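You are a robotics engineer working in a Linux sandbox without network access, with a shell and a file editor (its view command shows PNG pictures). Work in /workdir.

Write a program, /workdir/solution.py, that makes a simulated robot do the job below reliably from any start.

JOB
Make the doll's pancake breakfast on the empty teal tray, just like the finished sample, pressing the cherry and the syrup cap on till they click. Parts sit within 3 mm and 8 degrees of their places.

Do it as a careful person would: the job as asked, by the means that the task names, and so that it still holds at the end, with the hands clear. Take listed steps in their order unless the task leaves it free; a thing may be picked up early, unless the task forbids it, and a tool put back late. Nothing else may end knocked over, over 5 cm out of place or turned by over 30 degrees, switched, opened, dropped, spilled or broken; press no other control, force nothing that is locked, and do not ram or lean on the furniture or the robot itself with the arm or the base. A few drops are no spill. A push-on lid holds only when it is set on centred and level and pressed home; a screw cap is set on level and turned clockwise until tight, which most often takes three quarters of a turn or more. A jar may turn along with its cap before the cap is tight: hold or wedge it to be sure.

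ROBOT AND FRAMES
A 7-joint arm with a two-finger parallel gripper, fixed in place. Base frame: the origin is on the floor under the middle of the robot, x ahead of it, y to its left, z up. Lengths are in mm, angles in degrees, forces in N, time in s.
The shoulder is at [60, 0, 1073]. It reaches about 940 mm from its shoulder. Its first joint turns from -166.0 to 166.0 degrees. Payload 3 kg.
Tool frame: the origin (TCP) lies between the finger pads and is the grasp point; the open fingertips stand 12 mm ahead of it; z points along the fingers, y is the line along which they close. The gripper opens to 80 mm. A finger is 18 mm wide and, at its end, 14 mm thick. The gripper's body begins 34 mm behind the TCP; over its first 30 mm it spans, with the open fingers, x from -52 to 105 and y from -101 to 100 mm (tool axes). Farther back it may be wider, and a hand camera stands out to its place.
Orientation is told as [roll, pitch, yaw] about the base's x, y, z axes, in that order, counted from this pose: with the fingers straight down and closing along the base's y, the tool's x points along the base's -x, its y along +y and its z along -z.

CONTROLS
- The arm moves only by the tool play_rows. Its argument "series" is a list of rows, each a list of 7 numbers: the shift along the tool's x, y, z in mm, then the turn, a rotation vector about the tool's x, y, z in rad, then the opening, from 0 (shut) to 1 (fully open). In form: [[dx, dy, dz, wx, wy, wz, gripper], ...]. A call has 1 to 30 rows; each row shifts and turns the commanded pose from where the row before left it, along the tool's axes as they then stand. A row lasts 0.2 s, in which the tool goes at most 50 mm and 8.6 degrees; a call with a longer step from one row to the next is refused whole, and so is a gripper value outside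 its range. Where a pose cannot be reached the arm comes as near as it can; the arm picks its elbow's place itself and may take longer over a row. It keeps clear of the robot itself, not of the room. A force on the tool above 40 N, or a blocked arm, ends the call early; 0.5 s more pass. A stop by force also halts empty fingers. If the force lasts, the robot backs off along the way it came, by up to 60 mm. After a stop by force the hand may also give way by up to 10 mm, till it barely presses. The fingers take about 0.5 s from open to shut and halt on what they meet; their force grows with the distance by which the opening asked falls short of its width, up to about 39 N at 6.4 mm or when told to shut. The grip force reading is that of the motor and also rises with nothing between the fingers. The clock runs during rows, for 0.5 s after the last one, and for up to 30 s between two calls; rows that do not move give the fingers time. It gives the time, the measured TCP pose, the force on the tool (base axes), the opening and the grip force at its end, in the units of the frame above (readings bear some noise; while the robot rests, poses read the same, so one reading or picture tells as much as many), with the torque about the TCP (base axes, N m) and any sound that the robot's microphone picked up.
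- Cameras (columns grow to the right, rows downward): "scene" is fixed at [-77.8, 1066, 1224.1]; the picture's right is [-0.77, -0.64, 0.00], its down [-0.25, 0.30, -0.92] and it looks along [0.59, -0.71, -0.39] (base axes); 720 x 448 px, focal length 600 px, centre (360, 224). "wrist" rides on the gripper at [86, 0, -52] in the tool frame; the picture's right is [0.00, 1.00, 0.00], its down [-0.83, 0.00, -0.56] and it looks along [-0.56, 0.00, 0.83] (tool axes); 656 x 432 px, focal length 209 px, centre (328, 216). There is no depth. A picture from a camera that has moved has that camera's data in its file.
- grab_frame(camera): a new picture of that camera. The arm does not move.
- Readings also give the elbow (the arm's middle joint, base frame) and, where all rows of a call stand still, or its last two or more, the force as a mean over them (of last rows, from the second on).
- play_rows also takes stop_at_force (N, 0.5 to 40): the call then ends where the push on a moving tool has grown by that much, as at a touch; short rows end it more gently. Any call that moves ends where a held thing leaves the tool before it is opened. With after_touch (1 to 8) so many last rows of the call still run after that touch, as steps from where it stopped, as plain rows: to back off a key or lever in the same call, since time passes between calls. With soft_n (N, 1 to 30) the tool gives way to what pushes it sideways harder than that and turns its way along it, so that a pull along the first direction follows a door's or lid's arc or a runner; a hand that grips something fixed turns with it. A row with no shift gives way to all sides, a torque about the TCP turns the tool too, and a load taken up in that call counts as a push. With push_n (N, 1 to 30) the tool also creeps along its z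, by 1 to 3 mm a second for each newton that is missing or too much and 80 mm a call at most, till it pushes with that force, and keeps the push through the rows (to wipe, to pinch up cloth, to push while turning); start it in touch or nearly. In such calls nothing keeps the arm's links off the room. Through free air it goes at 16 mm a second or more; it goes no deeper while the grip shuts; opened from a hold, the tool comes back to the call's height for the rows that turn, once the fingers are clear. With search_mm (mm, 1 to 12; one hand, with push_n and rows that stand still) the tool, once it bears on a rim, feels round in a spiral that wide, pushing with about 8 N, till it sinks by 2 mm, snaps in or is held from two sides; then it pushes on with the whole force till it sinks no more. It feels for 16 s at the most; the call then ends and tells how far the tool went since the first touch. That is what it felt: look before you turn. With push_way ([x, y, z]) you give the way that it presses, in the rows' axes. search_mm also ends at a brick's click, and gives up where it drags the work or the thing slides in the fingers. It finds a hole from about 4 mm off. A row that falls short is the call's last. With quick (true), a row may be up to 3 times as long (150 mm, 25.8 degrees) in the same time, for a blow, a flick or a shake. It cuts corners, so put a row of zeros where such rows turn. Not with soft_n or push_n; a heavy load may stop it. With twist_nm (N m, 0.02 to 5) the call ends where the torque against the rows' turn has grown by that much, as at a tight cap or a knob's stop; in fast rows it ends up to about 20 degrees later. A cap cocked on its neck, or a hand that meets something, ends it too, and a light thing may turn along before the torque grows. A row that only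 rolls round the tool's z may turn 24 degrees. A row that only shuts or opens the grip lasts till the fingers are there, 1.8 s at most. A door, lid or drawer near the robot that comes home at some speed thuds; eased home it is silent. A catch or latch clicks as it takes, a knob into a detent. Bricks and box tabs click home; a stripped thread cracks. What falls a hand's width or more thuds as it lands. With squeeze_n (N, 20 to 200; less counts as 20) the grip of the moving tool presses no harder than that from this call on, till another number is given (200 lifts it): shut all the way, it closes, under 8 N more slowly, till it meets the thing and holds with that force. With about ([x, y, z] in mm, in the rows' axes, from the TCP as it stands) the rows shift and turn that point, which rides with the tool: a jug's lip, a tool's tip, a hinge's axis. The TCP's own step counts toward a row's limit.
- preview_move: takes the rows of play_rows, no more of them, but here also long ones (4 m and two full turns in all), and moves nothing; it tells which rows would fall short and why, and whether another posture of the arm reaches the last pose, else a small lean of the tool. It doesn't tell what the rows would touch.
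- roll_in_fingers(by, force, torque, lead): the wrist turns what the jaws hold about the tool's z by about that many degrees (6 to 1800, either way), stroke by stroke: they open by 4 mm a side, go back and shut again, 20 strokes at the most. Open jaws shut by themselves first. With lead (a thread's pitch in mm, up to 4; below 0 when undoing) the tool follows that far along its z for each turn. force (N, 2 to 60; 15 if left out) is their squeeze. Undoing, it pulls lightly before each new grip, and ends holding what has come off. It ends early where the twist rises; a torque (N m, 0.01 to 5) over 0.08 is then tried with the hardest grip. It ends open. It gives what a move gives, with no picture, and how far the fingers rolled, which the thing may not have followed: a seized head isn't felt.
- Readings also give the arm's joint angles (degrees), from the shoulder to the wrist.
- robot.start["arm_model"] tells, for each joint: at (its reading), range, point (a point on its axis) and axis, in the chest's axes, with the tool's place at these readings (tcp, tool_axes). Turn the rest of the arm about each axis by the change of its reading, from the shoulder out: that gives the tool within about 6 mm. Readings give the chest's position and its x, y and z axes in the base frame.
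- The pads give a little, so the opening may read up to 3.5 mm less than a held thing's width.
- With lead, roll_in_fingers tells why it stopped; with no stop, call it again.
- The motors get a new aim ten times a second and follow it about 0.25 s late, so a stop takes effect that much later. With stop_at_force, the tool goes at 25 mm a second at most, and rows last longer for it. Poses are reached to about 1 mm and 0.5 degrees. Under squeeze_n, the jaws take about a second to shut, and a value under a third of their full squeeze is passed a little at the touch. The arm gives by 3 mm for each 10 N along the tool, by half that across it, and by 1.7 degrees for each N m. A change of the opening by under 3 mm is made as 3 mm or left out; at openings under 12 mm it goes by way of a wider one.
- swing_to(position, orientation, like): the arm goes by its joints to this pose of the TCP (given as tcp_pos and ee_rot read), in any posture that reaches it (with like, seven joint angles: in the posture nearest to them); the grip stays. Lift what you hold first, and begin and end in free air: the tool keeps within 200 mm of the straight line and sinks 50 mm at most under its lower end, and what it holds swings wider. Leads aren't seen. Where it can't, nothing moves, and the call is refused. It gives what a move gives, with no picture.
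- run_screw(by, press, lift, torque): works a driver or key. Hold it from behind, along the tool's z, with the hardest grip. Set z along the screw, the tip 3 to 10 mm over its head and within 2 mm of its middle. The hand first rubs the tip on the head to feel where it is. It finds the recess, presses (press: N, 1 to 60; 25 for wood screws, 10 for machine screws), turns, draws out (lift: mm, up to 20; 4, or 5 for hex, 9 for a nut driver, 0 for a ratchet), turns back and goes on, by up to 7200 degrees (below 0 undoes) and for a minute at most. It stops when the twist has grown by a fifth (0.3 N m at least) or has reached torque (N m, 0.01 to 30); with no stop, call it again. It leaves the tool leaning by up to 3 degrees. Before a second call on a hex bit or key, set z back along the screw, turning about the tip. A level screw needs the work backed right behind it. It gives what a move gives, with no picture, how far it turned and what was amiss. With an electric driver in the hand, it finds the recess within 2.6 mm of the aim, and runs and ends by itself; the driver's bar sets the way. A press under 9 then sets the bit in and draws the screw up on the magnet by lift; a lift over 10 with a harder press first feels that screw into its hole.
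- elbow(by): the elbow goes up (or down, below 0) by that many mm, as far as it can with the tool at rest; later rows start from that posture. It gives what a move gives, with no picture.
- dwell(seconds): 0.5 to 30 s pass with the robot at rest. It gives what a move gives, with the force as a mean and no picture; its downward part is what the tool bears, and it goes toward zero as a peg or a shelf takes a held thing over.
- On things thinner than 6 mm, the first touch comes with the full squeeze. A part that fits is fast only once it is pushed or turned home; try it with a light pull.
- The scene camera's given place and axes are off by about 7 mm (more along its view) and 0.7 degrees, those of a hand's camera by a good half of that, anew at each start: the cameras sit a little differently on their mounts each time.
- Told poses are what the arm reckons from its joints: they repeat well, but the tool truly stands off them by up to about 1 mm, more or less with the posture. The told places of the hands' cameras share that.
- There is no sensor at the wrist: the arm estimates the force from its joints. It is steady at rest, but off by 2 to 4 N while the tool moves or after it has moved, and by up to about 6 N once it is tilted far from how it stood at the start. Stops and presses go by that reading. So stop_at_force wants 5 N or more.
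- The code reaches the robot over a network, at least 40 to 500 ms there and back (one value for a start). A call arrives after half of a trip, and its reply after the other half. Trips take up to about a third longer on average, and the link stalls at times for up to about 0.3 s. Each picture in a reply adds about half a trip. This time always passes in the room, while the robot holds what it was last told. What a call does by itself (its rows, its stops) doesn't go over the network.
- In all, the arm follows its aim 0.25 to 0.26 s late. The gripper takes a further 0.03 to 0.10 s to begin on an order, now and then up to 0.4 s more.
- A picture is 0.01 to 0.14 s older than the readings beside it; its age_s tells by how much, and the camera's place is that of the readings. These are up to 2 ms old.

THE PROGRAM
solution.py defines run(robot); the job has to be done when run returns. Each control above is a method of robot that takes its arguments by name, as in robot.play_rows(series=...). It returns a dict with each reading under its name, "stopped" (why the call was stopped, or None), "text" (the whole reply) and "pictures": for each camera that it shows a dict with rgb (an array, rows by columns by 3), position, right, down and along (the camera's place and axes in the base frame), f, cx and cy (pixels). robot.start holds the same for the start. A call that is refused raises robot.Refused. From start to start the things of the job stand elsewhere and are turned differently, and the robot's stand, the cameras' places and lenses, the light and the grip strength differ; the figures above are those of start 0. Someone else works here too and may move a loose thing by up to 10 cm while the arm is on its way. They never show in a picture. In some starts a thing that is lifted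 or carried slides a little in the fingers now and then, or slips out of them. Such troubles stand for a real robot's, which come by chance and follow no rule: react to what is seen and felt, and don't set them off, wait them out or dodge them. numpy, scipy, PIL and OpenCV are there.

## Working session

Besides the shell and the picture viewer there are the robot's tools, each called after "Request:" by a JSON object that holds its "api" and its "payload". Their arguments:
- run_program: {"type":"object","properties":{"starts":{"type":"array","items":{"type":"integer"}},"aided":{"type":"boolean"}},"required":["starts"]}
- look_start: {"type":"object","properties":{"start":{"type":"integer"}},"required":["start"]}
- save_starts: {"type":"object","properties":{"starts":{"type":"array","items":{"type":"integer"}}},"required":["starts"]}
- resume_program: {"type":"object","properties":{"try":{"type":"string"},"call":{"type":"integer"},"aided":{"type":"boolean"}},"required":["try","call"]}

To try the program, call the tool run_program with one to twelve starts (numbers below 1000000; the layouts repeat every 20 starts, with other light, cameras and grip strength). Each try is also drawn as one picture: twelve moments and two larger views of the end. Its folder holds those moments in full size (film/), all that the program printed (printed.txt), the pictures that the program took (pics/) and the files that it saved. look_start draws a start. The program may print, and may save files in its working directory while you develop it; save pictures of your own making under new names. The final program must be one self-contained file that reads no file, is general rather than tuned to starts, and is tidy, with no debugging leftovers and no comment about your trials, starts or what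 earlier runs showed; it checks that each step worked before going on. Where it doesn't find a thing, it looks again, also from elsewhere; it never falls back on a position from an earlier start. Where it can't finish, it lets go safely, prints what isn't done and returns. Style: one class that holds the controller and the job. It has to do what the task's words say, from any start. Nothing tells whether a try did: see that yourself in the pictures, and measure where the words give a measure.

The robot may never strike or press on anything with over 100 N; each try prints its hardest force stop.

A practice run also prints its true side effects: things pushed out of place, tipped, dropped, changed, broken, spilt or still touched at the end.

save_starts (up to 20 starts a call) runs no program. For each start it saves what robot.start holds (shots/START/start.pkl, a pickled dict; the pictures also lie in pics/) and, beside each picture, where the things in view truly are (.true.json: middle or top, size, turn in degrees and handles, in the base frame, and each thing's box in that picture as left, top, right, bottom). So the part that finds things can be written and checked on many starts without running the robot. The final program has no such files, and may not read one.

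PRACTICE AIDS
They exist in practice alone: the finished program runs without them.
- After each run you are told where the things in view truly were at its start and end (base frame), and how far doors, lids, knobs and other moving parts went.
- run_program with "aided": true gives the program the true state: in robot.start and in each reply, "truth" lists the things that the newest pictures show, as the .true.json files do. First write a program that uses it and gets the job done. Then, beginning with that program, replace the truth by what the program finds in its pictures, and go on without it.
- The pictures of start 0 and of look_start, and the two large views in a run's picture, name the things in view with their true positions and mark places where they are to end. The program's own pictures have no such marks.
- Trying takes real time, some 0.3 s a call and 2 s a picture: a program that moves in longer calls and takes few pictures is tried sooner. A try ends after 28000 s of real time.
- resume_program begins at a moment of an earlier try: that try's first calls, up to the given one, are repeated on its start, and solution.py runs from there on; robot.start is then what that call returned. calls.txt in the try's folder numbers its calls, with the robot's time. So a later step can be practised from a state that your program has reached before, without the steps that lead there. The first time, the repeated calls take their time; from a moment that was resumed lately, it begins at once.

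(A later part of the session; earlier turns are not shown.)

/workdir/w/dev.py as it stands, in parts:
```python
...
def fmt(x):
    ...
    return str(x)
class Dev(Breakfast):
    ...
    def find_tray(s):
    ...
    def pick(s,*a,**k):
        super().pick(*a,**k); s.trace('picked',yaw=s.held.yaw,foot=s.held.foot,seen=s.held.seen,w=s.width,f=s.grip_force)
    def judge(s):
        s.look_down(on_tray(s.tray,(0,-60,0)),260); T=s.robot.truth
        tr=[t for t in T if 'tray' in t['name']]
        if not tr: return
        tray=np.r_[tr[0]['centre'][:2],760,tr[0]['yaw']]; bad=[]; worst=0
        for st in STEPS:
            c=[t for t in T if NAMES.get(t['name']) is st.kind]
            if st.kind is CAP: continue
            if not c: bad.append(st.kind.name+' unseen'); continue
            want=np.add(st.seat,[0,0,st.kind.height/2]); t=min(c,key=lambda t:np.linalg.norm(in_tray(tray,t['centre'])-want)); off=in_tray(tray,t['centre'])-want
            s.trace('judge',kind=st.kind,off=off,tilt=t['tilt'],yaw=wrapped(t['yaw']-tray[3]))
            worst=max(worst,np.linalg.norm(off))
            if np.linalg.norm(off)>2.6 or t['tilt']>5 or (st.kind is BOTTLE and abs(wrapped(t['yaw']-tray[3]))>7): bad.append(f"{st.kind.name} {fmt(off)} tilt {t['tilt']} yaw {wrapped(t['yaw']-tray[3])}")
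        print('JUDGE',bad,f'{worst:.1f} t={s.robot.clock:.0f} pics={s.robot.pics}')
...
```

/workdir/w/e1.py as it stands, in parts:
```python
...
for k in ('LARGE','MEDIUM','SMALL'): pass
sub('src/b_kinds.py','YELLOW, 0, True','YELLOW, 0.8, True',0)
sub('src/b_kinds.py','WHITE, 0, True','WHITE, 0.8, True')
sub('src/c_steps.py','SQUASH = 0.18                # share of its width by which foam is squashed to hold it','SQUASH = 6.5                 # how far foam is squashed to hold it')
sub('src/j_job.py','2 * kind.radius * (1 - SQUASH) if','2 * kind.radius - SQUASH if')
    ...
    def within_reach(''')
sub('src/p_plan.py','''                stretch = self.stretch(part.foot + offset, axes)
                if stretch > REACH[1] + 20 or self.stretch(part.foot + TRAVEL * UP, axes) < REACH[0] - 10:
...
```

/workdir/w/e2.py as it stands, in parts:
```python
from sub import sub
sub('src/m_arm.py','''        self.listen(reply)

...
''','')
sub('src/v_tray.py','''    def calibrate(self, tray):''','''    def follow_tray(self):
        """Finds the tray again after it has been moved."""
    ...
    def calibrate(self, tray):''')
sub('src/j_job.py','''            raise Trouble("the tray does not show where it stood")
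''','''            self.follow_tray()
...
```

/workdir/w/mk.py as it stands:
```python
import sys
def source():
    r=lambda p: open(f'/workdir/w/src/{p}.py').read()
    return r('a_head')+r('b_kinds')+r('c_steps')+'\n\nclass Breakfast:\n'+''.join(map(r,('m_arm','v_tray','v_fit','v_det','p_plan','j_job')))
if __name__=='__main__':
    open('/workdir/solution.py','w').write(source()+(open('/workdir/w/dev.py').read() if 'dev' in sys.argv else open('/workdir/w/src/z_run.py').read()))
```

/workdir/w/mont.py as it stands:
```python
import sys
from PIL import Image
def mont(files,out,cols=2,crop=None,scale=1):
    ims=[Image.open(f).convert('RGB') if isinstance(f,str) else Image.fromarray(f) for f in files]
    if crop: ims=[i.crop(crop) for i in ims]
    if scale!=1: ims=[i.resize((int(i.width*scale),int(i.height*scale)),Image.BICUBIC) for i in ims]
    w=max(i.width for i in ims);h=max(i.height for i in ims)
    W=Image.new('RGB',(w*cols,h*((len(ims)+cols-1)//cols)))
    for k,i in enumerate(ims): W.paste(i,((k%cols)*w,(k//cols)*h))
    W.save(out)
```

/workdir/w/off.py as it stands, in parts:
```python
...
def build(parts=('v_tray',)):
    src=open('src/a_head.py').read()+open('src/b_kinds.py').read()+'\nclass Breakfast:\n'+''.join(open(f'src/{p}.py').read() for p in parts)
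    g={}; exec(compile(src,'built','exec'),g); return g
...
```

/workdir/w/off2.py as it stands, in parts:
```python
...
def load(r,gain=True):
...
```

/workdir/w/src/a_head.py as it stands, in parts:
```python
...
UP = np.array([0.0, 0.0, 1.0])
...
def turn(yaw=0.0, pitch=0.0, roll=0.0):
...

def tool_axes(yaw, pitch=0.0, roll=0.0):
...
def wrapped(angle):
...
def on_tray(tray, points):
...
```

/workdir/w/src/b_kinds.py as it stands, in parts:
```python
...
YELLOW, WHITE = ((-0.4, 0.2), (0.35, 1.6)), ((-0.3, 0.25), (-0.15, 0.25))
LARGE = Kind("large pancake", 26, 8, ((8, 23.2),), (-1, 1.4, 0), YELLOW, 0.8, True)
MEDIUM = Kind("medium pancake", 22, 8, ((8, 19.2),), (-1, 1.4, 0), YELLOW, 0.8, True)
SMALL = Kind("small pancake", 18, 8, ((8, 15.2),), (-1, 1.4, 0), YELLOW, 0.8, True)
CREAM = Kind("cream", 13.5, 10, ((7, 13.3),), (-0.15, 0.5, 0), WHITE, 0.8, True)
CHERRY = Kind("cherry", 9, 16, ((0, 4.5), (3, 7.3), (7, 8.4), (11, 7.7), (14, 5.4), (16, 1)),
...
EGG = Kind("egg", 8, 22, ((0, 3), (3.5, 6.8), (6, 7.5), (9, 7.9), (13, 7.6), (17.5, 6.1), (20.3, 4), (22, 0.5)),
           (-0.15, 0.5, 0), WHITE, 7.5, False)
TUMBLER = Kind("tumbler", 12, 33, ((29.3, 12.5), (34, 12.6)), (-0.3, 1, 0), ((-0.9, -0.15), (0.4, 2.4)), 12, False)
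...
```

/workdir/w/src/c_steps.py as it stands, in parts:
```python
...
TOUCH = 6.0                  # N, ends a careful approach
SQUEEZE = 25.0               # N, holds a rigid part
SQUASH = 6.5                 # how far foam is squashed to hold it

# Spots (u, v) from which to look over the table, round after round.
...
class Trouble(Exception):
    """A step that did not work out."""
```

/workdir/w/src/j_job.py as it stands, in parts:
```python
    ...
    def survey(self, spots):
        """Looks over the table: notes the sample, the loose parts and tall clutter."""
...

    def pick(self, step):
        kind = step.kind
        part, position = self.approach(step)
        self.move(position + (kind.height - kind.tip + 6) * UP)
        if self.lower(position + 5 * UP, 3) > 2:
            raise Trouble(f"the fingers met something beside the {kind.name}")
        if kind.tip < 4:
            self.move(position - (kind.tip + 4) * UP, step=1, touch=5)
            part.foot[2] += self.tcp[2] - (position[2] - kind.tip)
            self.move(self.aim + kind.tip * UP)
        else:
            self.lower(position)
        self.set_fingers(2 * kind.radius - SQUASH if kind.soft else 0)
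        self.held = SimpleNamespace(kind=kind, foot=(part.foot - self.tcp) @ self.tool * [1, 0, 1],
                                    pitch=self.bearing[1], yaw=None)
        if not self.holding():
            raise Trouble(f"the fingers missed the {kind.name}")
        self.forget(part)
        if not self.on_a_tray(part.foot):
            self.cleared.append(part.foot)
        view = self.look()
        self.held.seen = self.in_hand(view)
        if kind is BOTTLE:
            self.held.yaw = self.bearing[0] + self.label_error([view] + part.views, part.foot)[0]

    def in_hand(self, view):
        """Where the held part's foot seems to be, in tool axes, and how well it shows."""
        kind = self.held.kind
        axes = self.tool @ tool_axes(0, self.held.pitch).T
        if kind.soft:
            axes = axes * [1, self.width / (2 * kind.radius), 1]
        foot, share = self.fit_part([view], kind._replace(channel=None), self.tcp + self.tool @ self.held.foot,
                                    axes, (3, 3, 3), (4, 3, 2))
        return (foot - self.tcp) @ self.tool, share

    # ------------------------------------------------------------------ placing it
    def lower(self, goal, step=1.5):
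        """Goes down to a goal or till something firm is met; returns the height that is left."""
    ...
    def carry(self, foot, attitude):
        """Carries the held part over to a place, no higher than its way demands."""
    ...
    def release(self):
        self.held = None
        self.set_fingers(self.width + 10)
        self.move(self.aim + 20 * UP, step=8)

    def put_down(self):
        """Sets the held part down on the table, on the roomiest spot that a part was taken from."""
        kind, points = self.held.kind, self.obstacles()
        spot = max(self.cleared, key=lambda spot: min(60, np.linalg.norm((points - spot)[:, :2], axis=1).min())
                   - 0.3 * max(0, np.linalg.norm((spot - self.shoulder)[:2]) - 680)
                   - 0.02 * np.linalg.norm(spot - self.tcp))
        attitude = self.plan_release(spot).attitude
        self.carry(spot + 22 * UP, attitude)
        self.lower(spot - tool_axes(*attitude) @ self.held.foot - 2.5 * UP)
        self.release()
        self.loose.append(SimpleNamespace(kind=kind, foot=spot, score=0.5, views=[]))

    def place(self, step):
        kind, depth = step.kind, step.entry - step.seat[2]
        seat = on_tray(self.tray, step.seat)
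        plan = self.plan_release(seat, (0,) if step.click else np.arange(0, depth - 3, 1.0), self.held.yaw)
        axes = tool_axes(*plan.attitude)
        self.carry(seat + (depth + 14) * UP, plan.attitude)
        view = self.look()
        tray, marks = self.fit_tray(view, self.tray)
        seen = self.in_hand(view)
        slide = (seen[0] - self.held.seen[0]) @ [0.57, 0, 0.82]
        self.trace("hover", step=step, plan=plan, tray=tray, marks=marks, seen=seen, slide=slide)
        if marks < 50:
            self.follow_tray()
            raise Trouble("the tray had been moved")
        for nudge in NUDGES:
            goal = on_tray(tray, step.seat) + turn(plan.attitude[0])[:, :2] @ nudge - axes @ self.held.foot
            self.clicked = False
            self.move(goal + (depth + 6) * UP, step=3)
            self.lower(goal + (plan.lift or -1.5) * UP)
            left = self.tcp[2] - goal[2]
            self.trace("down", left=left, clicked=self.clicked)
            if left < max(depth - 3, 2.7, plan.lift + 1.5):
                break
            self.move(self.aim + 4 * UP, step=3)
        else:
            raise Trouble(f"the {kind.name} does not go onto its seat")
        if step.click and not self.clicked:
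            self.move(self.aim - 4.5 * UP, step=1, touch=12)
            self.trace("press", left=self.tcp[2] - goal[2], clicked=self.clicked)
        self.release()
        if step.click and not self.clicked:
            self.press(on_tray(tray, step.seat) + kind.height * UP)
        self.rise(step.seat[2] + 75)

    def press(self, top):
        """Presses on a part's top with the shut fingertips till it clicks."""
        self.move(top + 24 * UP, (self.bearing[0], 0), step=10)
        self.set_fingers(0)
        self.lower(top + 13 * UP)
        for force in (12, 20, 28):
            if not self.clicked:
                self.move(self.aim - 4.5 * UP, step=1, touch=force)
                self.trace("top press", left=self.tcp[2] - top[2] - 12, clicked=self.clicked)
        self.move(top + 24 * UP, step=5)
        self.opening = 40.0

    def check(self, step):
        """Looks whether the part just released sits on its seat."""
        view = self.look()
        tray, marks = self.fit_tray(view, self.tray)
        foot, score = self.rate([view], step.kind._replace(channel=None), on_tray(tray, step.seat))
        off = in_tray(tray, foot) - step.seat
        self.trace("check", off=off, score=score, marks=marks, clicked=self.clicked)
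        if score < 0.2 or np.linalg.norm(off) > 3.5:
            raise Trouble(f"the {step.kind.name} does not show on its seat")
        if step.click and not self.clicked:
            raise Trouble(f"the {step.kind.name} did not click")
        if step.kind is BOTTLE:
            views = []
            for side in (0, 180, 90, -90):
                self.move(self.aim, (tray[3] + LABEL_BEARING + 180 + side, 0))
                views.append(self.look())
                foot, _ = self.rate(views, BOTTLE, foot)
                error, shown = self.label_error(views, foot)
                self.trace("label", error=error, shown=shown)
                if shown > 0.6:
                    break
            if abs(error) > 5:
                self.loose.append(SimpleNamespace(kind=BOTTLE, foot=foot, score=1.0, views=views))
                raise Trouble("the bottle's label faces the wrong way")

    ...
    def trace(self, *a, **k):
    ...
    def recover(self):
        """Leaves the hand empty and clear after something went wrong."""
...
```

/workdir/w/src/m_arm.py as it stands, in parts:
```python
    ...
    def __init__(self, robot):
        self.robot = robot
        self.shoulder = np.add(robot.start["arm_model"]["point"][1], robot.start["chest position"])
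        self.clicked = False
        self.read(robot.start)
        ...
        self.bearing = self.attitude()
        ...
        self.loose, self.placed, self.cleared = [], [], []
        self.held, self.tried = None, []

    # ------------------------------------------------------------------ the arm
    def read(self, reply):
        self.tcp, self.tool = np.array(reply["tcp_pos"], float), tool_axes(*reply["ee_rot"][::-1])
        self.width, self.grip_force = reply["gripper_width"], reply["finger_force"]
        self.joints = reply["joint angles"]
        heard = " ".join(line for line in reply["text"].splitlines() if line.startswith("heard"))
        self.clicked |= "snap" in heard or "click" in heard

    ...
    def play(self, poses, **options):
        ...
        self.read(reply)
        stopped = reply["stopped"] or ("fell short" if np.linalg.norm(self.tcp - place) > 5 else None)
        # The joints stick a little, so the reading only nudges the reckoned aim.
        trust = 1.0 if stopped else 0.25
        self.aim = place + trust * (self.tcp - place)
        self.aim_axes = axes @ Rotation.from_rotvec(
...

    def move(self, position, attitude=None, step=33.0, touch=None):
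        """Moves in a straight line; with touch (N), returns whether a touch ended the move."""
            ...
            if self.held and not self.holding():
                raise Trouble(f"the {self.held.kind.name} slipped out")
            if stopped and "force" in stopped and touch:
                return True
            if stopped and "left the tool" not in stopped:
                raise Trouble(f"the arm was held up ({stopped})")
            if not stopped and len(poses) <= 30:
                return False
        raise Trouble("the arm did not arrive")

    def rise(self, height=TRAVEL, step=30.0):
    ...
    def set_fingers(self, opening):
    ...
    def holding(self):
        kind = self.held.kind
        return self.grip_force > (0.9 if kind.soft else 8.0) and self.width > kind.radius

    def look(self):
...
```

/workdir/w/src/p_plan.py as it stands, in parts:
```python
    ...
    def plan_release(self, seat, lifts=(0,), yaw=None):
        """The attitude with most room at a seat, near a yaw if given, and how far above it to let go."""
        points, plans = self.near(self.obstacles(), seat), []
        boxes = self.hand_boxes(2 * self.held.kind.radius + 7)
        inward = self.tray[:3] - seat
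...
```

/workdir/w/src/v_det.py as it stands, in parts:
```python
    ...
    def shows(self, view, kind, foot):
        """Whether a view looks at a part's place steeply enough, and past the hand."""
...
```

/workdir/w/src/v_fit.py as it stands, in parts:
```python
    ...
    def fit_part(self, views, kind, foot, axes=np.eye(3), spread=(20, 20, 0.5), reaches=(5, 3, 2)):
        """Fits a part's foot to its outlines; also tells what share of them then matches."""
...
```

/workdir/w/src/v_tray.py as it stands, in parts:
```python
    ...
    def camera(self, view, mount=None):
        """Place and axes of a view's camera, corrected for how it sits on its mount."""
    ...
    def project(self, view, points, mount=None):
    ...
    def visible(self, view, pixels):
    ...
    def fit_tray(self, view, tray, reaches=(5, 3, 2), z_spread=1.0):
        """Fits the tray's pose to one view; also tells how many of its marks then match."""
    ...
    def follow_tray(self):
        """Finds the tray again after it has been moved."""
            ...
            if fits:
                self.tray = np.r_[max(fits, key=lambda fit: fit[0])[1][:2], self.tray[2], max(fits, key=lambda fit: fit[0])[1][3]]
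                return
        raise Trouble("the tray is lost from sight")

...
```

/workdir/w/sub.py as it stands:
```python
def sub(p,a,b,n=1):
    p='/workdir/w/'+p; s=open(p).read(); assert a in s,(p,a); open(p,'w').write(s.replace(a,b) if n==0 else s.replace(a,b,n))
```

```bash
cd /workdir/runs; cat > ../w/slides.py <<'E'
import re,glob,sys,numpy as np
for r in sorted(sum((glob.glob(f'/workdir/runs/{p}*') for p in sys.argv[1:]),[])):
    seq=[];last=None
    def flush():
        free=[s for s in seq if s[4]]
        if len(free)>=2:
            P=np.array([s[2] for s in free]); T=[s[3] for s in free]
            if np.ptp(P,axis=0).max()>1.9 or max(T)>=4: print(r.split('/')[-1],free[0][0],free[0][1],[ (s[2].tolist(),s[3]) for s in free])
    for l in open(r+'/moves.txt'):
        m=re.search(r'\| ([a-z ]+) \[(.*?)\] tilt (\d+)',l)
        if m:
            w=l.split()
            free=w[2]=='None' and not any(not s[4] for s in seq)
            seq.append((w[0],m[1],np.array(eval('['+m[2]+']')),int(m[3]),free))
        else: flush(); seq=[]
E
python ../w/slides.py 011 015 017 | cut -c1-220; python - <<'E'
import pickle
d=pickle.load(open('/workdir/runs/017_start122/log.pkl','rb'))
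for v in d['views'][50:]:
    for t in v['truth']:
        if t['name']=='toy egg': print(v['n'],t['centre'],t['tilt'],end='; ')
E
```

```text
011_start12 81 tumbler [([1.2, 0.1, 10.4], 2), ([-0.6, -0.4, 10.4], 2), ([-0.8, 0.6, 10.7], 2), ([-0.4, 0.4, 10.8], 2)]
011_start12 124 strawberry [([1.4, -0.4, 6.6], 0), ([-0.6, -0.2, 7.1], 0), ([0.3, 0.7, 6.7], 0), ([0.0, 0.5, 6.4], 0)]
011_start5 72 tumbler [([-2.1, 1.1, 10.0], 0), ([0.2, 0.8, 9.8], 0), ([0.1, 0.2, 10.3], 0), ([-0.1, 0.5, 9.4], 0)]
011_start5 94 strawberry [([-1.7, 0.9, 7.4], 0), ([-0.8, -1.3, 6.9], 0), ([-0.6, -1.2, 7.0], 0), ([-0.1, -0.8, 6.9], 0)]
011_start5 115 strawberry [([-1.7, 1.0, 8.3], 0), ([0.9, 0.4, 7.8], 0), ([0.9, -0.8, 7.9], 0), ([1.1, -0.7, 8.3], 0)]
011_start5 136 strawberry [([-1.5, 0.3, 7.8], 0), ([1.0, -0.7, 7.8], 0), ([1.2, -0.4, 7.8], 0), ([1.2, -0.5, 8.2], 0)]
011_start5 158 egg cup [([-5.0, -0.6, 12.2], 0), ([-2.4, 0.9, 12.1], 0), ([-1.8, 0.1, 12.8], 0), ([-2.3, -0.5, 12.8], 0), ([-2.5, -0.6, 13.2], 0)]
011_start5 200 large pancake [([0.6, 0.5, 7.8], 1), ([-1.4, 0.7, 8.4], 1), ([-1.3, 0.3, 8.6], 1)]
015_start13 353 egg cup [([-4.1, -0.8, 12.0], 1), ([-4.4, 1.0, 12.4], 1), ([-4.4, 1.2, 12.0], 2), ([-4.6, 0.6, 12.0], 1)]
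015_start15 122 strawberry [([0.9, -0.8, 6.1], 2), ([0.4, 1.1, 6.3], 1), ([0.5, 1.2, 6.5], 1), ([0.6, 0.7, 5.9], 1)]
015_start15 144 strawberry [([-0.0, -0.9, 7.0], 0), ([-1.0, 1.2, 7.2], 0), ([-1.6, 0.4, 6.8], 0)]
015_start15 165 strawberry [([-0.1, -1.6, 7.4], 0), ([-1.5, 0.5, 6.7], 0), ([-1.3, 0.8, 7.3], 0)]
015_start16 345 cherry [([-0.7, 0.4, 5.5], 5), ([-0.4, 0.5, 5.8], 5), ([-0.4, -0.1, 5.4], 5)]
015_start19 208 egg [([0.2, -0.5, 8.9], 5), ([0.2, -0.0, 9.6], 5), ([0.5, -0.1, 9.0], 5)]
015_start19 379 cherry [([0.3, -0.2, 5.9], 4), ([0.2, -0.3, 5.7], 4), ([0.7, -0.1, 5.7], 4)]
015_start20 348 cream [([0.4, 0.6, 5.1], 5), ([-0.3, 0.1, 4.7], 5), ([0.1, -0.3, 4.3], 5)]
015_start26 324 cream [([-0.3, -0.1, 5.3], 4), ([0.1, -0.3, 5.2], 4), ([0.1, -0.3, 5.5], 4)]
017_start101 97 strawberry [([-0.5, -0.8, 8.0], 0), ([-0.7, 1.1, 8.4], 0), ([-0.7, 1.1, 7.9], 0), ([-0.4, 1.0, 7.9], 0)]
017_start143 73 tumbler [([0.6, -0.2, 8.4], 0), ([0.6, -0.2, 7.6], 0), ([0.5, -0.0, 8.3], 0), ([1.0, 0.4, 7.6], 0), ([0.5, 0.0, 7.7], 20), ([0.4, 0.0, 7.9], 20), ([1.5, 0.1, 8.2], 0), ([0.5, -0.0, 7.8], 0)]
017_start164 400 cream [([0.1, 0.2, 5.8], 5), ([-0.0, 0.2, 5.6], 5), ([-0.6, -0.2, 5.9], 5)]
017_start164 421 cherry [([-0.9, -0.5, 5.2], 4), ([-0.5, -0.2, 4.5], 4), ([-0.3, 0.1, 4.9], 4)]
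017_start185 354 cherry [([-0.2, -0.5, 5.4], 8), ([0.3, -0.0, 5.1], 8), ([0.2, -0.3, 5.1], 8)]
017_start206 151 strawberry [([-2.6, 0.1, 9.0], 1), ([-0.9, 0.2, 9.3], 0), ([-0.9, 0.7, 9.2], 0), ([-0.6, 0.3, 8.9], 0)]
017_start227 80 tumbler [([-0.2, 0.2, 8.5], 1), ([1.8, 0.2, 8.5], 1), ([2.1, 0.2, 9.3], 1), ([1.2, 0.5, 9.0], 1)]
017_start227 102 strawberry [([-0.9, 0.5, 7.3], 0), ([1.2, -1.1, 8.0], 0), ([1.0, -1.3, 7.9], 0), ([0.8, -1.4, 7.9], 0)]
017_start227 145 strawberry [([-0.7, -0.1, 7.1], 2), ([1.6, 0.5, 6.9], 2), ([1.2, -0.3, 7.3], 2)]
017_start227 187 egg [([-0.7, 0.1, 9.4], 2), ([1.5, 0.4, 9.1], 2), ([1.1, 0.8, 9.2], 2)]
017_start248 354 cherry [([-0.1, -0.1, 4.9], 8), ([-0.0, -0.6, 5.3], 8), ([-0.0, -0.0, 4.6], 8)]
017_start269 368 cream [([0.1, -0.2, 7.4], 4), ([0.7, 0.0, 7.0], 4), ([0.2, -0.2, 7.2], 4)]
177 [557.0, 43.0, 771.0] 0; 182 [558.0, 43.0, 772.0] 3; 185 [525.0, 298.0, 815.0] 3; 191 [524.0, 297.0, 791.0] 28; 195 [524.0, 297.0, 791.0] 28; 198 [524.0, 297.0, 791.0] 28; 204 [524.0, 297.0, 791.0] 28; 207 [524.0, 297.0, 791.0] 28; 214 [524.0, 297.0, 791.0] 28; 217 [524.0, 297.0, 791.0] 28; 224 [524.0, 297.0, 791.0] 28; 227 [524.0, 297.0, 791.0] 28; 234 [524.0, 297.0, 791.0] 28; 237 [524.0, 297.0, 791.0] 28; 239 [524.0, 297.0, 791.0] 28; 241 [524.0, 297.0, 791.0] 28; 243 [524.0, 297.0, 791.0] 28; 245 [524.0, 297.0, 791.0] 28; 247 [524.0, 297.0, 791.0] 28; 249 [524.0, 297.0, 791.0] 28; 251 [524.0, 297.0, 791.0] 28; 253 [524.0, 297.0, 791.0] 28; 255 [524.0, 297.0, 791.0] 28; 257 [524.0, 297.0, 791.0] 28; 259 [524.0, 297.0, 791.0] 28; 261 [524.0, 297.0, 791.0] 28; 263 [524.0, 297.0, 791.0] 28; 265 [524.0, 297.0, 791.0] 28; 267 [524.0, 297.0, 791.0] 28; 269 [524.0, 297.0, 791.0] 28; 271 [524.0, 297.0, 791.0] 28; 273 [524.0, 297.0, 791.0] 28; 275 [524.0, 297.0,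 791.0] 28; 277 [524.0, 297.0, 791.0] 28; 279 [524.0, 297.0, 791.0] 28; 284 [524.0, 297.0, 791.0] 28; 287 [524.0, 297.0, 791.0] 28; 293 [524.0, 297.0, 791.0] 28; 296 [524.0, 297.0, 791.0] 28; 303 [524.0, 297.0, 791.0] 28; 306 [524.0, 297.0, 791.0] 28; 
```

```bash
cd /workdir/w; grep -h "hover" ../runs/01[157]*/trace.txt | grep -o "marks=[0-9]*" | cut -d= -f2 | sort -n | head -12 | tr '\n' ' '; echo; grep -h "judge kind=egg off" ../runs/01[157]*/trace.txt | grep -o "tilt=[0-9]*" | sort | uniq -c; cat > u12.py <<'E'
from off2 import *
import re
rng=np.random.default_rng(0); out=[]
for r in ('017_start143','017_start290'):
    b,V,d=load(r)
    for l in open(f'../runs/{r}/trace.txt'):
        if 'hover' in l:
            v=V(int(re.search(r' p(\d+)',l)[1])-1)
            for k in range(5):
                a=rng.uniform(0,6.28); m=rng.uniform(12,100)
                t,n=b.fit_tray(v,b.tray+[m*np.cos(a),m*np.sin(a),0,rng.uniform(-10,10)])
                if np.linalg.norm((t-b.tray)[:2])>3: out.append((n,round(m)))
print(sorted(out)[::-1][:15],len(out))
E
python u12.py
```

```text
49 50 51 53 53 53 54 54 55 55 56 56 
     22 tilt=0
      1 tilt=28
[(60, 63), (52, 27), (37, 98), (34, 13), (32, 86), (31, 73), (30, 56), (28, 83), (28, 38), (27, 97), (26, 12), (25, 68), (25, 63), (25, 18), (24, 46)] 165
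```

```bash
cd /workdir/w; cat > u12.py <<'E'
from off2 import *
import re
rng=np.random.default_rng(0); out=[]; tru=[]
def shown(b,v,t):
    n=0; place=b.camera(v)[0]
    for m in TRAY_MARKS:
        P=on_tray(t,m.points); g=b.visible(v,b.project(v,P))
        if m.order==1: g&=((place-P)*(m.normals@turn(t[3]).T)).sum(1)<0
        n+=g.sum()
    return n
for r in ('017_start143','017_start290','017_start164','015_start17'):
    b,V,d=load(r)
    for l in open(f'../runs/{r}/trace.txt'):
        if 'hover' in l:
            v=V(int(re.search(r' p(\d+)',l)[1])-1)
            t,n=b.fit_tray(v,b.tray); tru.append((round(n/shown(b,v,t),2),n,re.search('step=(\w+)',l)[1]))
            for k in range(4):
                a=rng.uniform(0,6.28); m=rng.uniform(12,100)
                t,n=b.fit_tray(v,b.tray+[m*np.cos(a),m*np.sin(a),0,rng.uniform(-10,10)*(k%2)])
                if np.linalg.norm((t-b.tray)[:2])>3: out.append((round(float(n/max(1,shown(b,v,t))),2),n,round(m)))
print(sorted(out)[::-1][:15],len(out)); print([(float(a),b,c) for a,b,c in sorted(tru)[:16]])
E
python u12.py
```

```text
[(0.29, 67, 27), (0.29, 49, 24), (0.28, 70, 54), (0.28, 39, 40), (0.27, 40, 34), (0.26, 44, 38), (0.26, 40, 32), (0.24, 41, 15), (0.23, 41, 33), (0.22, 28, 29), (0.22, 24, 86), (0.21, 27, 96), (0.2, 41, 49), (0.2, 39, 13), (0.2, 36, 54)] 260
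[(0.33, 49, 'tumbler'), (0.33, 54, 'strawberry'), (0.35, 53, 'tumbler'), (0.39, 72, 'egg'), (0.39, 77, 'strawberry'), (0.42, 67, 'tumbler'), (0.42, 75, 'strawberry'), (0.42, 83, 'strawberry'), (0.43, 63, 'tumbler'), (0.43, 66, 'egg'), (0.44, 68, 'egg'), (0.45, 84, 'egg'), (0.46, 69, 'tumbler'), (0.46, 83, 'strawberry'), (0.47, 83, 'strawberry'), (0.47, 86, 'egg')]/workdir/w/u12.py:16: SyntaxWarning: invalid escape sequence '\w'
  t,n=b.fit_tray(v,b.tray); tru.append((round(n/shown(b,v,t),2),n,re.search('step=(\w+)',l)[1]))
```

```bash
cd /workdir/w; cat > e3.py <<'E'
from sub import sub
sub('src/b_kinds.py','YELLOW, 0.8, True','YELLOW, 1.5, True',0)
sub('src/b_kinds.py','WHITE, 0.8, True','WHITE, 1.5, True')
sub('src/b_kinds.py','WHITE, 7.5, False','WHITE, 11.5, False')
sub('src/c_steps.py','''SQUEEZE = 25.0               # N, holds a rigid part
SQUASH = 6.5                 # how far foam is squashed to hold it
''','''SQUEEZE = 22.0               # N, holds a part; foam springs back from it
''')
sub('src/m_arm.py','''        stopped = reply["stopped"] or ("fell short" if np.linalg.norm(self.tcp - place) > 5 else None)
        # The joints stick a little, so the reading only nudges the reckoned aim.
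        trust = 1.0 if stopped else 0.25
''','''        short = "out of reach" in reply["text"]
        stopped = reply["stopped"] or ("out of reach" if short and np.linalg.norm(self.tcp - place) > 5 else None)
        # The joints stick a little, so the reading only nudges the reckoned aim.
        trust = 1.0 if stopped or short else 0.25
''')
sub('src/m_arm.py','''            if stopped and "left the tool" not in stopped:
                raise Trouble(f"the arm was held up ({stopped})")
''','''            if stopped and "left the tool" not in stopped:
                raise Trouble(f"the arm was held up ({stopped})")
            if not touch and np.linalg.norm(self.tcp - self.aim) > 4:
                raise Trouble("the arm met something")
''')
sub('src/m_arm.py','''        kind = self.held.kind
        return self.grip_force > (0.9 if kind.soft else 8.0) and self.width > kind.radius
''','''        return self.width > 0.8 * self.held.kind.radius
''')
sub('src/m_arm.py','''        self.width, self.grip_force = reply["gripper_width"], reply["finger_force"]
        self.joints = reply["joint angles"]
''','''        self.width, self.joints = reply["gripper_width"], reply["joint angles"]
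''')
sub('dev.py',',f=s.grip_force','')
sub('src/m_arm.py','''        self.held, self.tried = None, []
''','''        self.held, self.tried, self.table_felt = None, [], False
''')
sub('src/j_job.py','''        if kind.tip < 4:
            self.move(position - (kind.tip + 4) * UP, step=1, touch=5)
            part.foot[2] += self.tcp[2] - (position[2] - kind.tip)
            self.move(self.aim + kind.tip * UP)
        else:
            self.lower(position)
        self.set_fingers(2 * kind.radius - SQUASH if kind.soft else 0)
''','''        if kind.tip < 4 and not self.table_felt:
            position[2] += self.feel_table(position - kind.tip * UP)
        self.lower(position, 1)
        self.set_fingers(0)
''')
sub('src/j_job.py','''    def pick(self, step):''','''    def feel_table(self, expected):
        """Touches the table with the fingertips and corrects all heights; returns the correction."""
        self.move(expected + 2.5 * UP, step=1, touch=TOUCH)
        touched = self.move(expected - 3 * UP, step=0.3, touch=5)
        error = self.tcp[2] - expected[2] - 0.3
        self.move(self.aim + 4 * UP, step=2)
        if not touched or abs(error) > 3:
            return 0.0
        self.table_felt = True
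        self.mount[:3] += error * np.array([0, 0.56, -0.83])
        for place in [self.tray, *self.samples, *self.cleared, *(part.foot for part in self.loose)]:
            place[2] += error
        self.trace("felt", error=error)
        return error

    def pick(self, step):''')
sub('src/j_job.py','self.cleared.append(part.foot)','self.cleared.append(part.foot.copy())')
sub('src/j_job.py','foot=spot, score=0.5','foot=spot.copy(), score=0.5')
sub('src/j_job.py','''        self.held = None
        self.set_fingers(self.width + 10)
''','''        kind, self.held = self.held.kind, None
        self.set_fingers(2 * kind.radius + 8)
''')
sub('src/p_plan.py','2 * self.held.kind.radius + 7','2 * self.held.kind.radius + 7.5')
sub('src/j_job.py','''        foot, share = self.fit_part([view], kind._replace(channel=None), self.tcp + self.tool @ self.held.foot,
                                    axes, (3, 3, 3), (4, 3, 2))
        return (foot - self.tcp) @ self.tool, share
''','''        fits = [self.fit_part([view], kind._replace(channel=None), self.tcp + self.tool @ (self.held.foot + shift * ACROSS),
                              axes, (3, 3, 3), (4, 3, 2)) for shift in (0, -3, 3, -6, 6)]
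        foot, share = max(fits, key=lambda fit: fit[1] + 0.1 * (fit is fits[0]))
        return ((foot - self.tcp) @ self.tool - self.held.foot) @ ACROSS, share
''')
sub('src/j_job.py','"""Where the held part\'s foot seems to be, in tool axes, and how well it shows."""','"""How far the held part seems to sit off its place in the fingers, and how well it shows."""')
sub('src/a_head.py','''in tool axes
''','''in tool axes
ACROSS = np.array([0.57, 0.0, 0.82])   # the way in which that camera sees a held part shift
''')
sub('src/j_job.py','''    def place(self, step):
        kind, depth = step.kind, step.entry - step.seat[2]
        seat = on_tray(self.tray, step.seat)
        plan = self.plan_release(seat, (0,) if step.click else np.arange(0, depth - 3, 1.0), self.held.yaw)
        axes = tool_axes(*plan.attitude)
        self.carry(seat + (depth + 14) * UP, plan.attitude)
        view = self.look()
        tray, marks = self.fit_tray(view, self.tray)
        seen = self.in_hand(view)
        slide = (seen[0] - self.held.seen[0]) @ [0.57, 0, 0.82]
        self.trace("hover", step=step, plan=plan, tray=tray, marks=marks, seen=seen, slide=slide)
        if marks < 50:
            self.follow_tray()
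            raise Trouble("the tray had been moved")
''','''    def hover(self, step):
        """Carries the held part over its seat; returns how to let go of it and the tray's pose from there."""
        depth = step.entry - step.seat[2]
        for _ in range(3):
            seat = on_tray(self.tray, step.seat)
            plan = self.plan_release(seat, (0,) if step.click else np.arange(0, depth - 3, 1.0), self.held.yaw)
            self.carry(seat + (depth + 14) * UP, plan.attitude)
            view = self.look()
            tray, marks = self.fit_tray(view, self.tray)
            shift, share = self.in_hand(view)
            self.trace("hover", step=step, plan=plan, tray=tray, marks=marks, seen=(shift, share), slide=shift - self.held.seen[0])
            if min(share, self.held.seen[1]) > 0.55 and abs(shift - self.held.seen[0]) > 2.5:
                raise Trouble(f"the {step.kind.name} slid in the fingers")
            if marks > 40 and np.linalg.norm(tray[:2] - self.tray[:2]) < 4:
                return plan, tray
            self.follow_tray()
        raise Trouble("the tray does not show where it stood")

    def place(self, step):
        kind, depth = step.kind, step.entry - step.seat[2]
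        plan, tray = self.hover(step)
        axes = tool_axes(*plan.attitude)
''')
sub('src/j_job.py','''        if step.click and not self.clicked:
            self.move(self.aim - 4.5 * UP, step=1, touch=12)
            self.trace("press", left=self.tcp[2] - goal[2], clicked=self.clicked)
''','''        for force in (12, 18):
            if step.click and not self.clicked:
                self.move(np.r_[self.aim[:2], goal[2] - 8], step=1, touch=force)
                self.trace("press", left=self.tcp[2] - goal[2], clicked=self.clicked)
        self.move(np.r_[self.aim[:2], self.tcp[2]])
''')
sub('src/j_job.py','''                self.move(self.aim - 4.5 * UP, step=1, touch=force)
''','''                self.move(top + 2 * UP, step=1, touch=force)
''')
sub('src/j_job.py','''        self.trace("check", off=off''','''        if marks > 100:
            self.tray = np.r_[tray[:2], self.tray[2], tray[3]]
        self.trace("check", off=off''')
sub('src/v_tray.py','''                self.tray = np.r_[max(fits, key=lambda fit: fit[0])[1][:2], self.tray[2], max(fits, key=lambda fit: fit[0])[1][3]]
''','''                tray = max(fits, key=lambda fit: fit[0])[1]
                self.tray = np.r_[tray[:2], self.tray[2], tray[3]]
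''')
sub('src/j_job.py','''        self.held = None
        self.set_fingers(self.width + 8)
''','''        if self.held:
            self.release()
''')
E
python e3.py; sed -n '/def pick/,/def in_hand/p;/def place/,/def press/p;/def recover/,$p' src/j_job.py
```

```text
    def pick(self, step):
        kind = step.kind
        part, position = self.approach(step)
        self.move(position + (kind.height - kind.tip + 6) * UP)
        if self.lower(position + 5 * UP, 3) > 2:
            raise Trouble(f"the fingers met something beside the {kind.name}")
        if kind.tip < 4 and not self.table_felt:
            position[2] += self.feel_table(position - kind.tip * UP)
        self.lower(position, 1)
        self.set_fingers(0)
        self.held = SimpleNamespace(kind=kind, foot=(part.foot - self.tcp) @ self.tool * [1, 0, 1],
                                    pitch=self.bearing[1], yaw=None)
        if not self.holding():
            raise Trouble(f"the fingers missed the {kind.name}")
        self.forget(part)
        if not self.on_a_tray(part.foot):
            self.cleared.append(part.foot.copy())
        view = self.look()
        self.held.seen = self.in_hand(view)
        if kind is BOTTLE:
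            self.held.yaw = self.bearing[0] + self.label_error([view] + part.views, part.foot)[0]

    def in_hand(self, view):
    def place(self, step):
        kind, depth = step.kind, step.entry - step.seat[2]
        plan, tray = self.hover(step)
        axes = tool_axes(*plan.attitude)
        for nudge in NUDGES:
            goal = on_tray(tray, step.seat) + turn(plan.attitude[0])[:, :2] @ nudge - axes @ self.held.foot
            self.clicked = False
            self.move(goal + (depth + 6) * UP, step=3)
            self.lower(goal + (plan.lift or -1.5) * UP)
            left = self.tcp[2] - goal[2]
            self.trace("down", left=left, clicked=self.clicked)
            if left < max(depth - 3, 2.7, plan.lift + 1.5):
                break
            self.move(self.aim + 4 * UP, step=3)
        else:
            raise Trouble(f"the {kind.name} does not go onto its seat")
        for force in (12, 18):
            if step.click and not self.clicked:
                self.move(np.r_[self.aim[:2], goal[2] - 8], step=1, touch=force)
                self.trace("press", left=self.tcp[2] - goal[2], clicked=self.clicked)
        self.move(np.r_[self.aim[:2], self.tcp[2]])
        self.release()
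        if step.click and not self.clicked:
            self.press(on_tray(tray, step.seat) + kind.height * UP)
        self.rise(step.seat[2] + 75)

    def press(self, top):
    def recover(self):
        """Leaves the hand empty and clear after something went wrong."""
        if self.held and self.holding():
            try:
                self.put_down()
            except Trouble:
                self.lower(np.r_[self.aim[:2], self.tray[2] + 14])
        if self.held:
            self.release()
        self.rise()

    def build(self, step):
        self.tried = []
        for _ in range(5):
            try:
                self.pick(step)
                self.place(step)
                self.check(step)
                self.placed.append(step)
                return
            except Trouble as trouble:
                print(trouble)
                self.trace("trouble", text=str(trouble))
                self.recover()
                if "was found" in str(trouble):
                    return

    def run(self):
        self.find_tray()
        self.survey(SEARCHES[0])
        for k, step in enumerate(STEPS):
            if all(below in self.placed for below in STEPS[:k] if below.seat[:2] == step.seat[:2]):
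                self.build(step)
        self.rise(200)
        print("not done:", [step.kind.name for step in STEPS if step not in self.placed])
```

```bash
cd /workdir/w; cat > e4.py <<'E'
from sub import sub
sub('src/j_job.py','''                self.trace("press", left=self.tcp[2] - goal[2], clicked=self.clicked)
        self.move(np.r_[self.aim[:2], self.tcp[2]])
''','''                self.trace("press", left=self.tcp[2] - goal[2], clicked=self.clicked)
                self.move(np.r_[self.aim[:2], self.tcp[2]])
''')
sub('src/m_arm.py','''                raise Trouble(f"the {self.held.kind.name} slipped out")
''','''                kind, self.held = self.held.kind, None
                raise Trouble(f"the {kind.name} slipped out")
''')
sub('src/j_job.py','''        if not self.holding():
            raise Trouble(f"the fingers missed''','''        if not self.holding():
            self.held = None
            raise Trouble(f"the fingers missed''')
s=open('src/j_job.py').read()
s=s[:s.index('    def recover(self):')]+'''    def recover(self):
        """Leaves the hand empty and clear after something went wrong."""
        for last in (False, False, True):
            try:
                if self.held:
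                    self.put_down()
                return self.rise()
            except Trouble:
                if last:
                    raise

    def build(self, step):
        self.tried = []
        for _ in range(5):
            try:
                self.pick(step)
                self.place(step)
                self.check(step)
                self.placed.append(step)
                return
            except (Trouble, self.robot.Refused) as trouble:
                print(trouble)
                self.trace("trouble", text=str(trouble))
                self.recover()
                if "was found" in str(trouble):
                    return

    def finish(self):
        """Lets go of what is still held, takes the hand away and tells what is not done."""
        try:
            if self.held:
                self.lower(np.r_[self.aim[:2], self.tray[2] + 14])
                self.release()
            if self.tray is not None:
                self.rise(200)
        except (Trouble, self.robot.Refused) as trouble:
            print(trouble)
        missing = [step.kind.name for step in STEPS if step not in self.placed]
        print("Not done: " + ", ".join(missing) if missing else "The breakfast is made.")

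    def run(self):
        try:
            self.find_tray()
            self.survey(SEARCHES[0])
            for k, step in 2 * list(enumerate(STEPS)):
                below = [other for other in STEPS[:k] if other.seat[:2] == step.seat[:2]]
                if step not in self.placed and all(other in self.placed for other in below):
                    self.build(step)
        except (Trouble, self.robot.Refused) as trouble:
            print(trouble)
        self.finish()
'''
open('src/j_job.py','w').write(s)
sub('dev.py',"bad.append(f\"{st.kind.name} {fmt(off)} tilt {t['tilt']} yaw {wrapped(t['yaw']-tray[3])}\")","bad.append(f\"{st.kind.name[:8]} {np.linalg.norm(off):.0f} t{t['tilt']}\"+(f\" yaw {wrapped(t['yaw']-tray[3])}\" if st.kind is BOTTLE else ''))")
E
python e4.py; python mk.py dev; cd ..; python -c "import solution"
```

```text
(no output)
```

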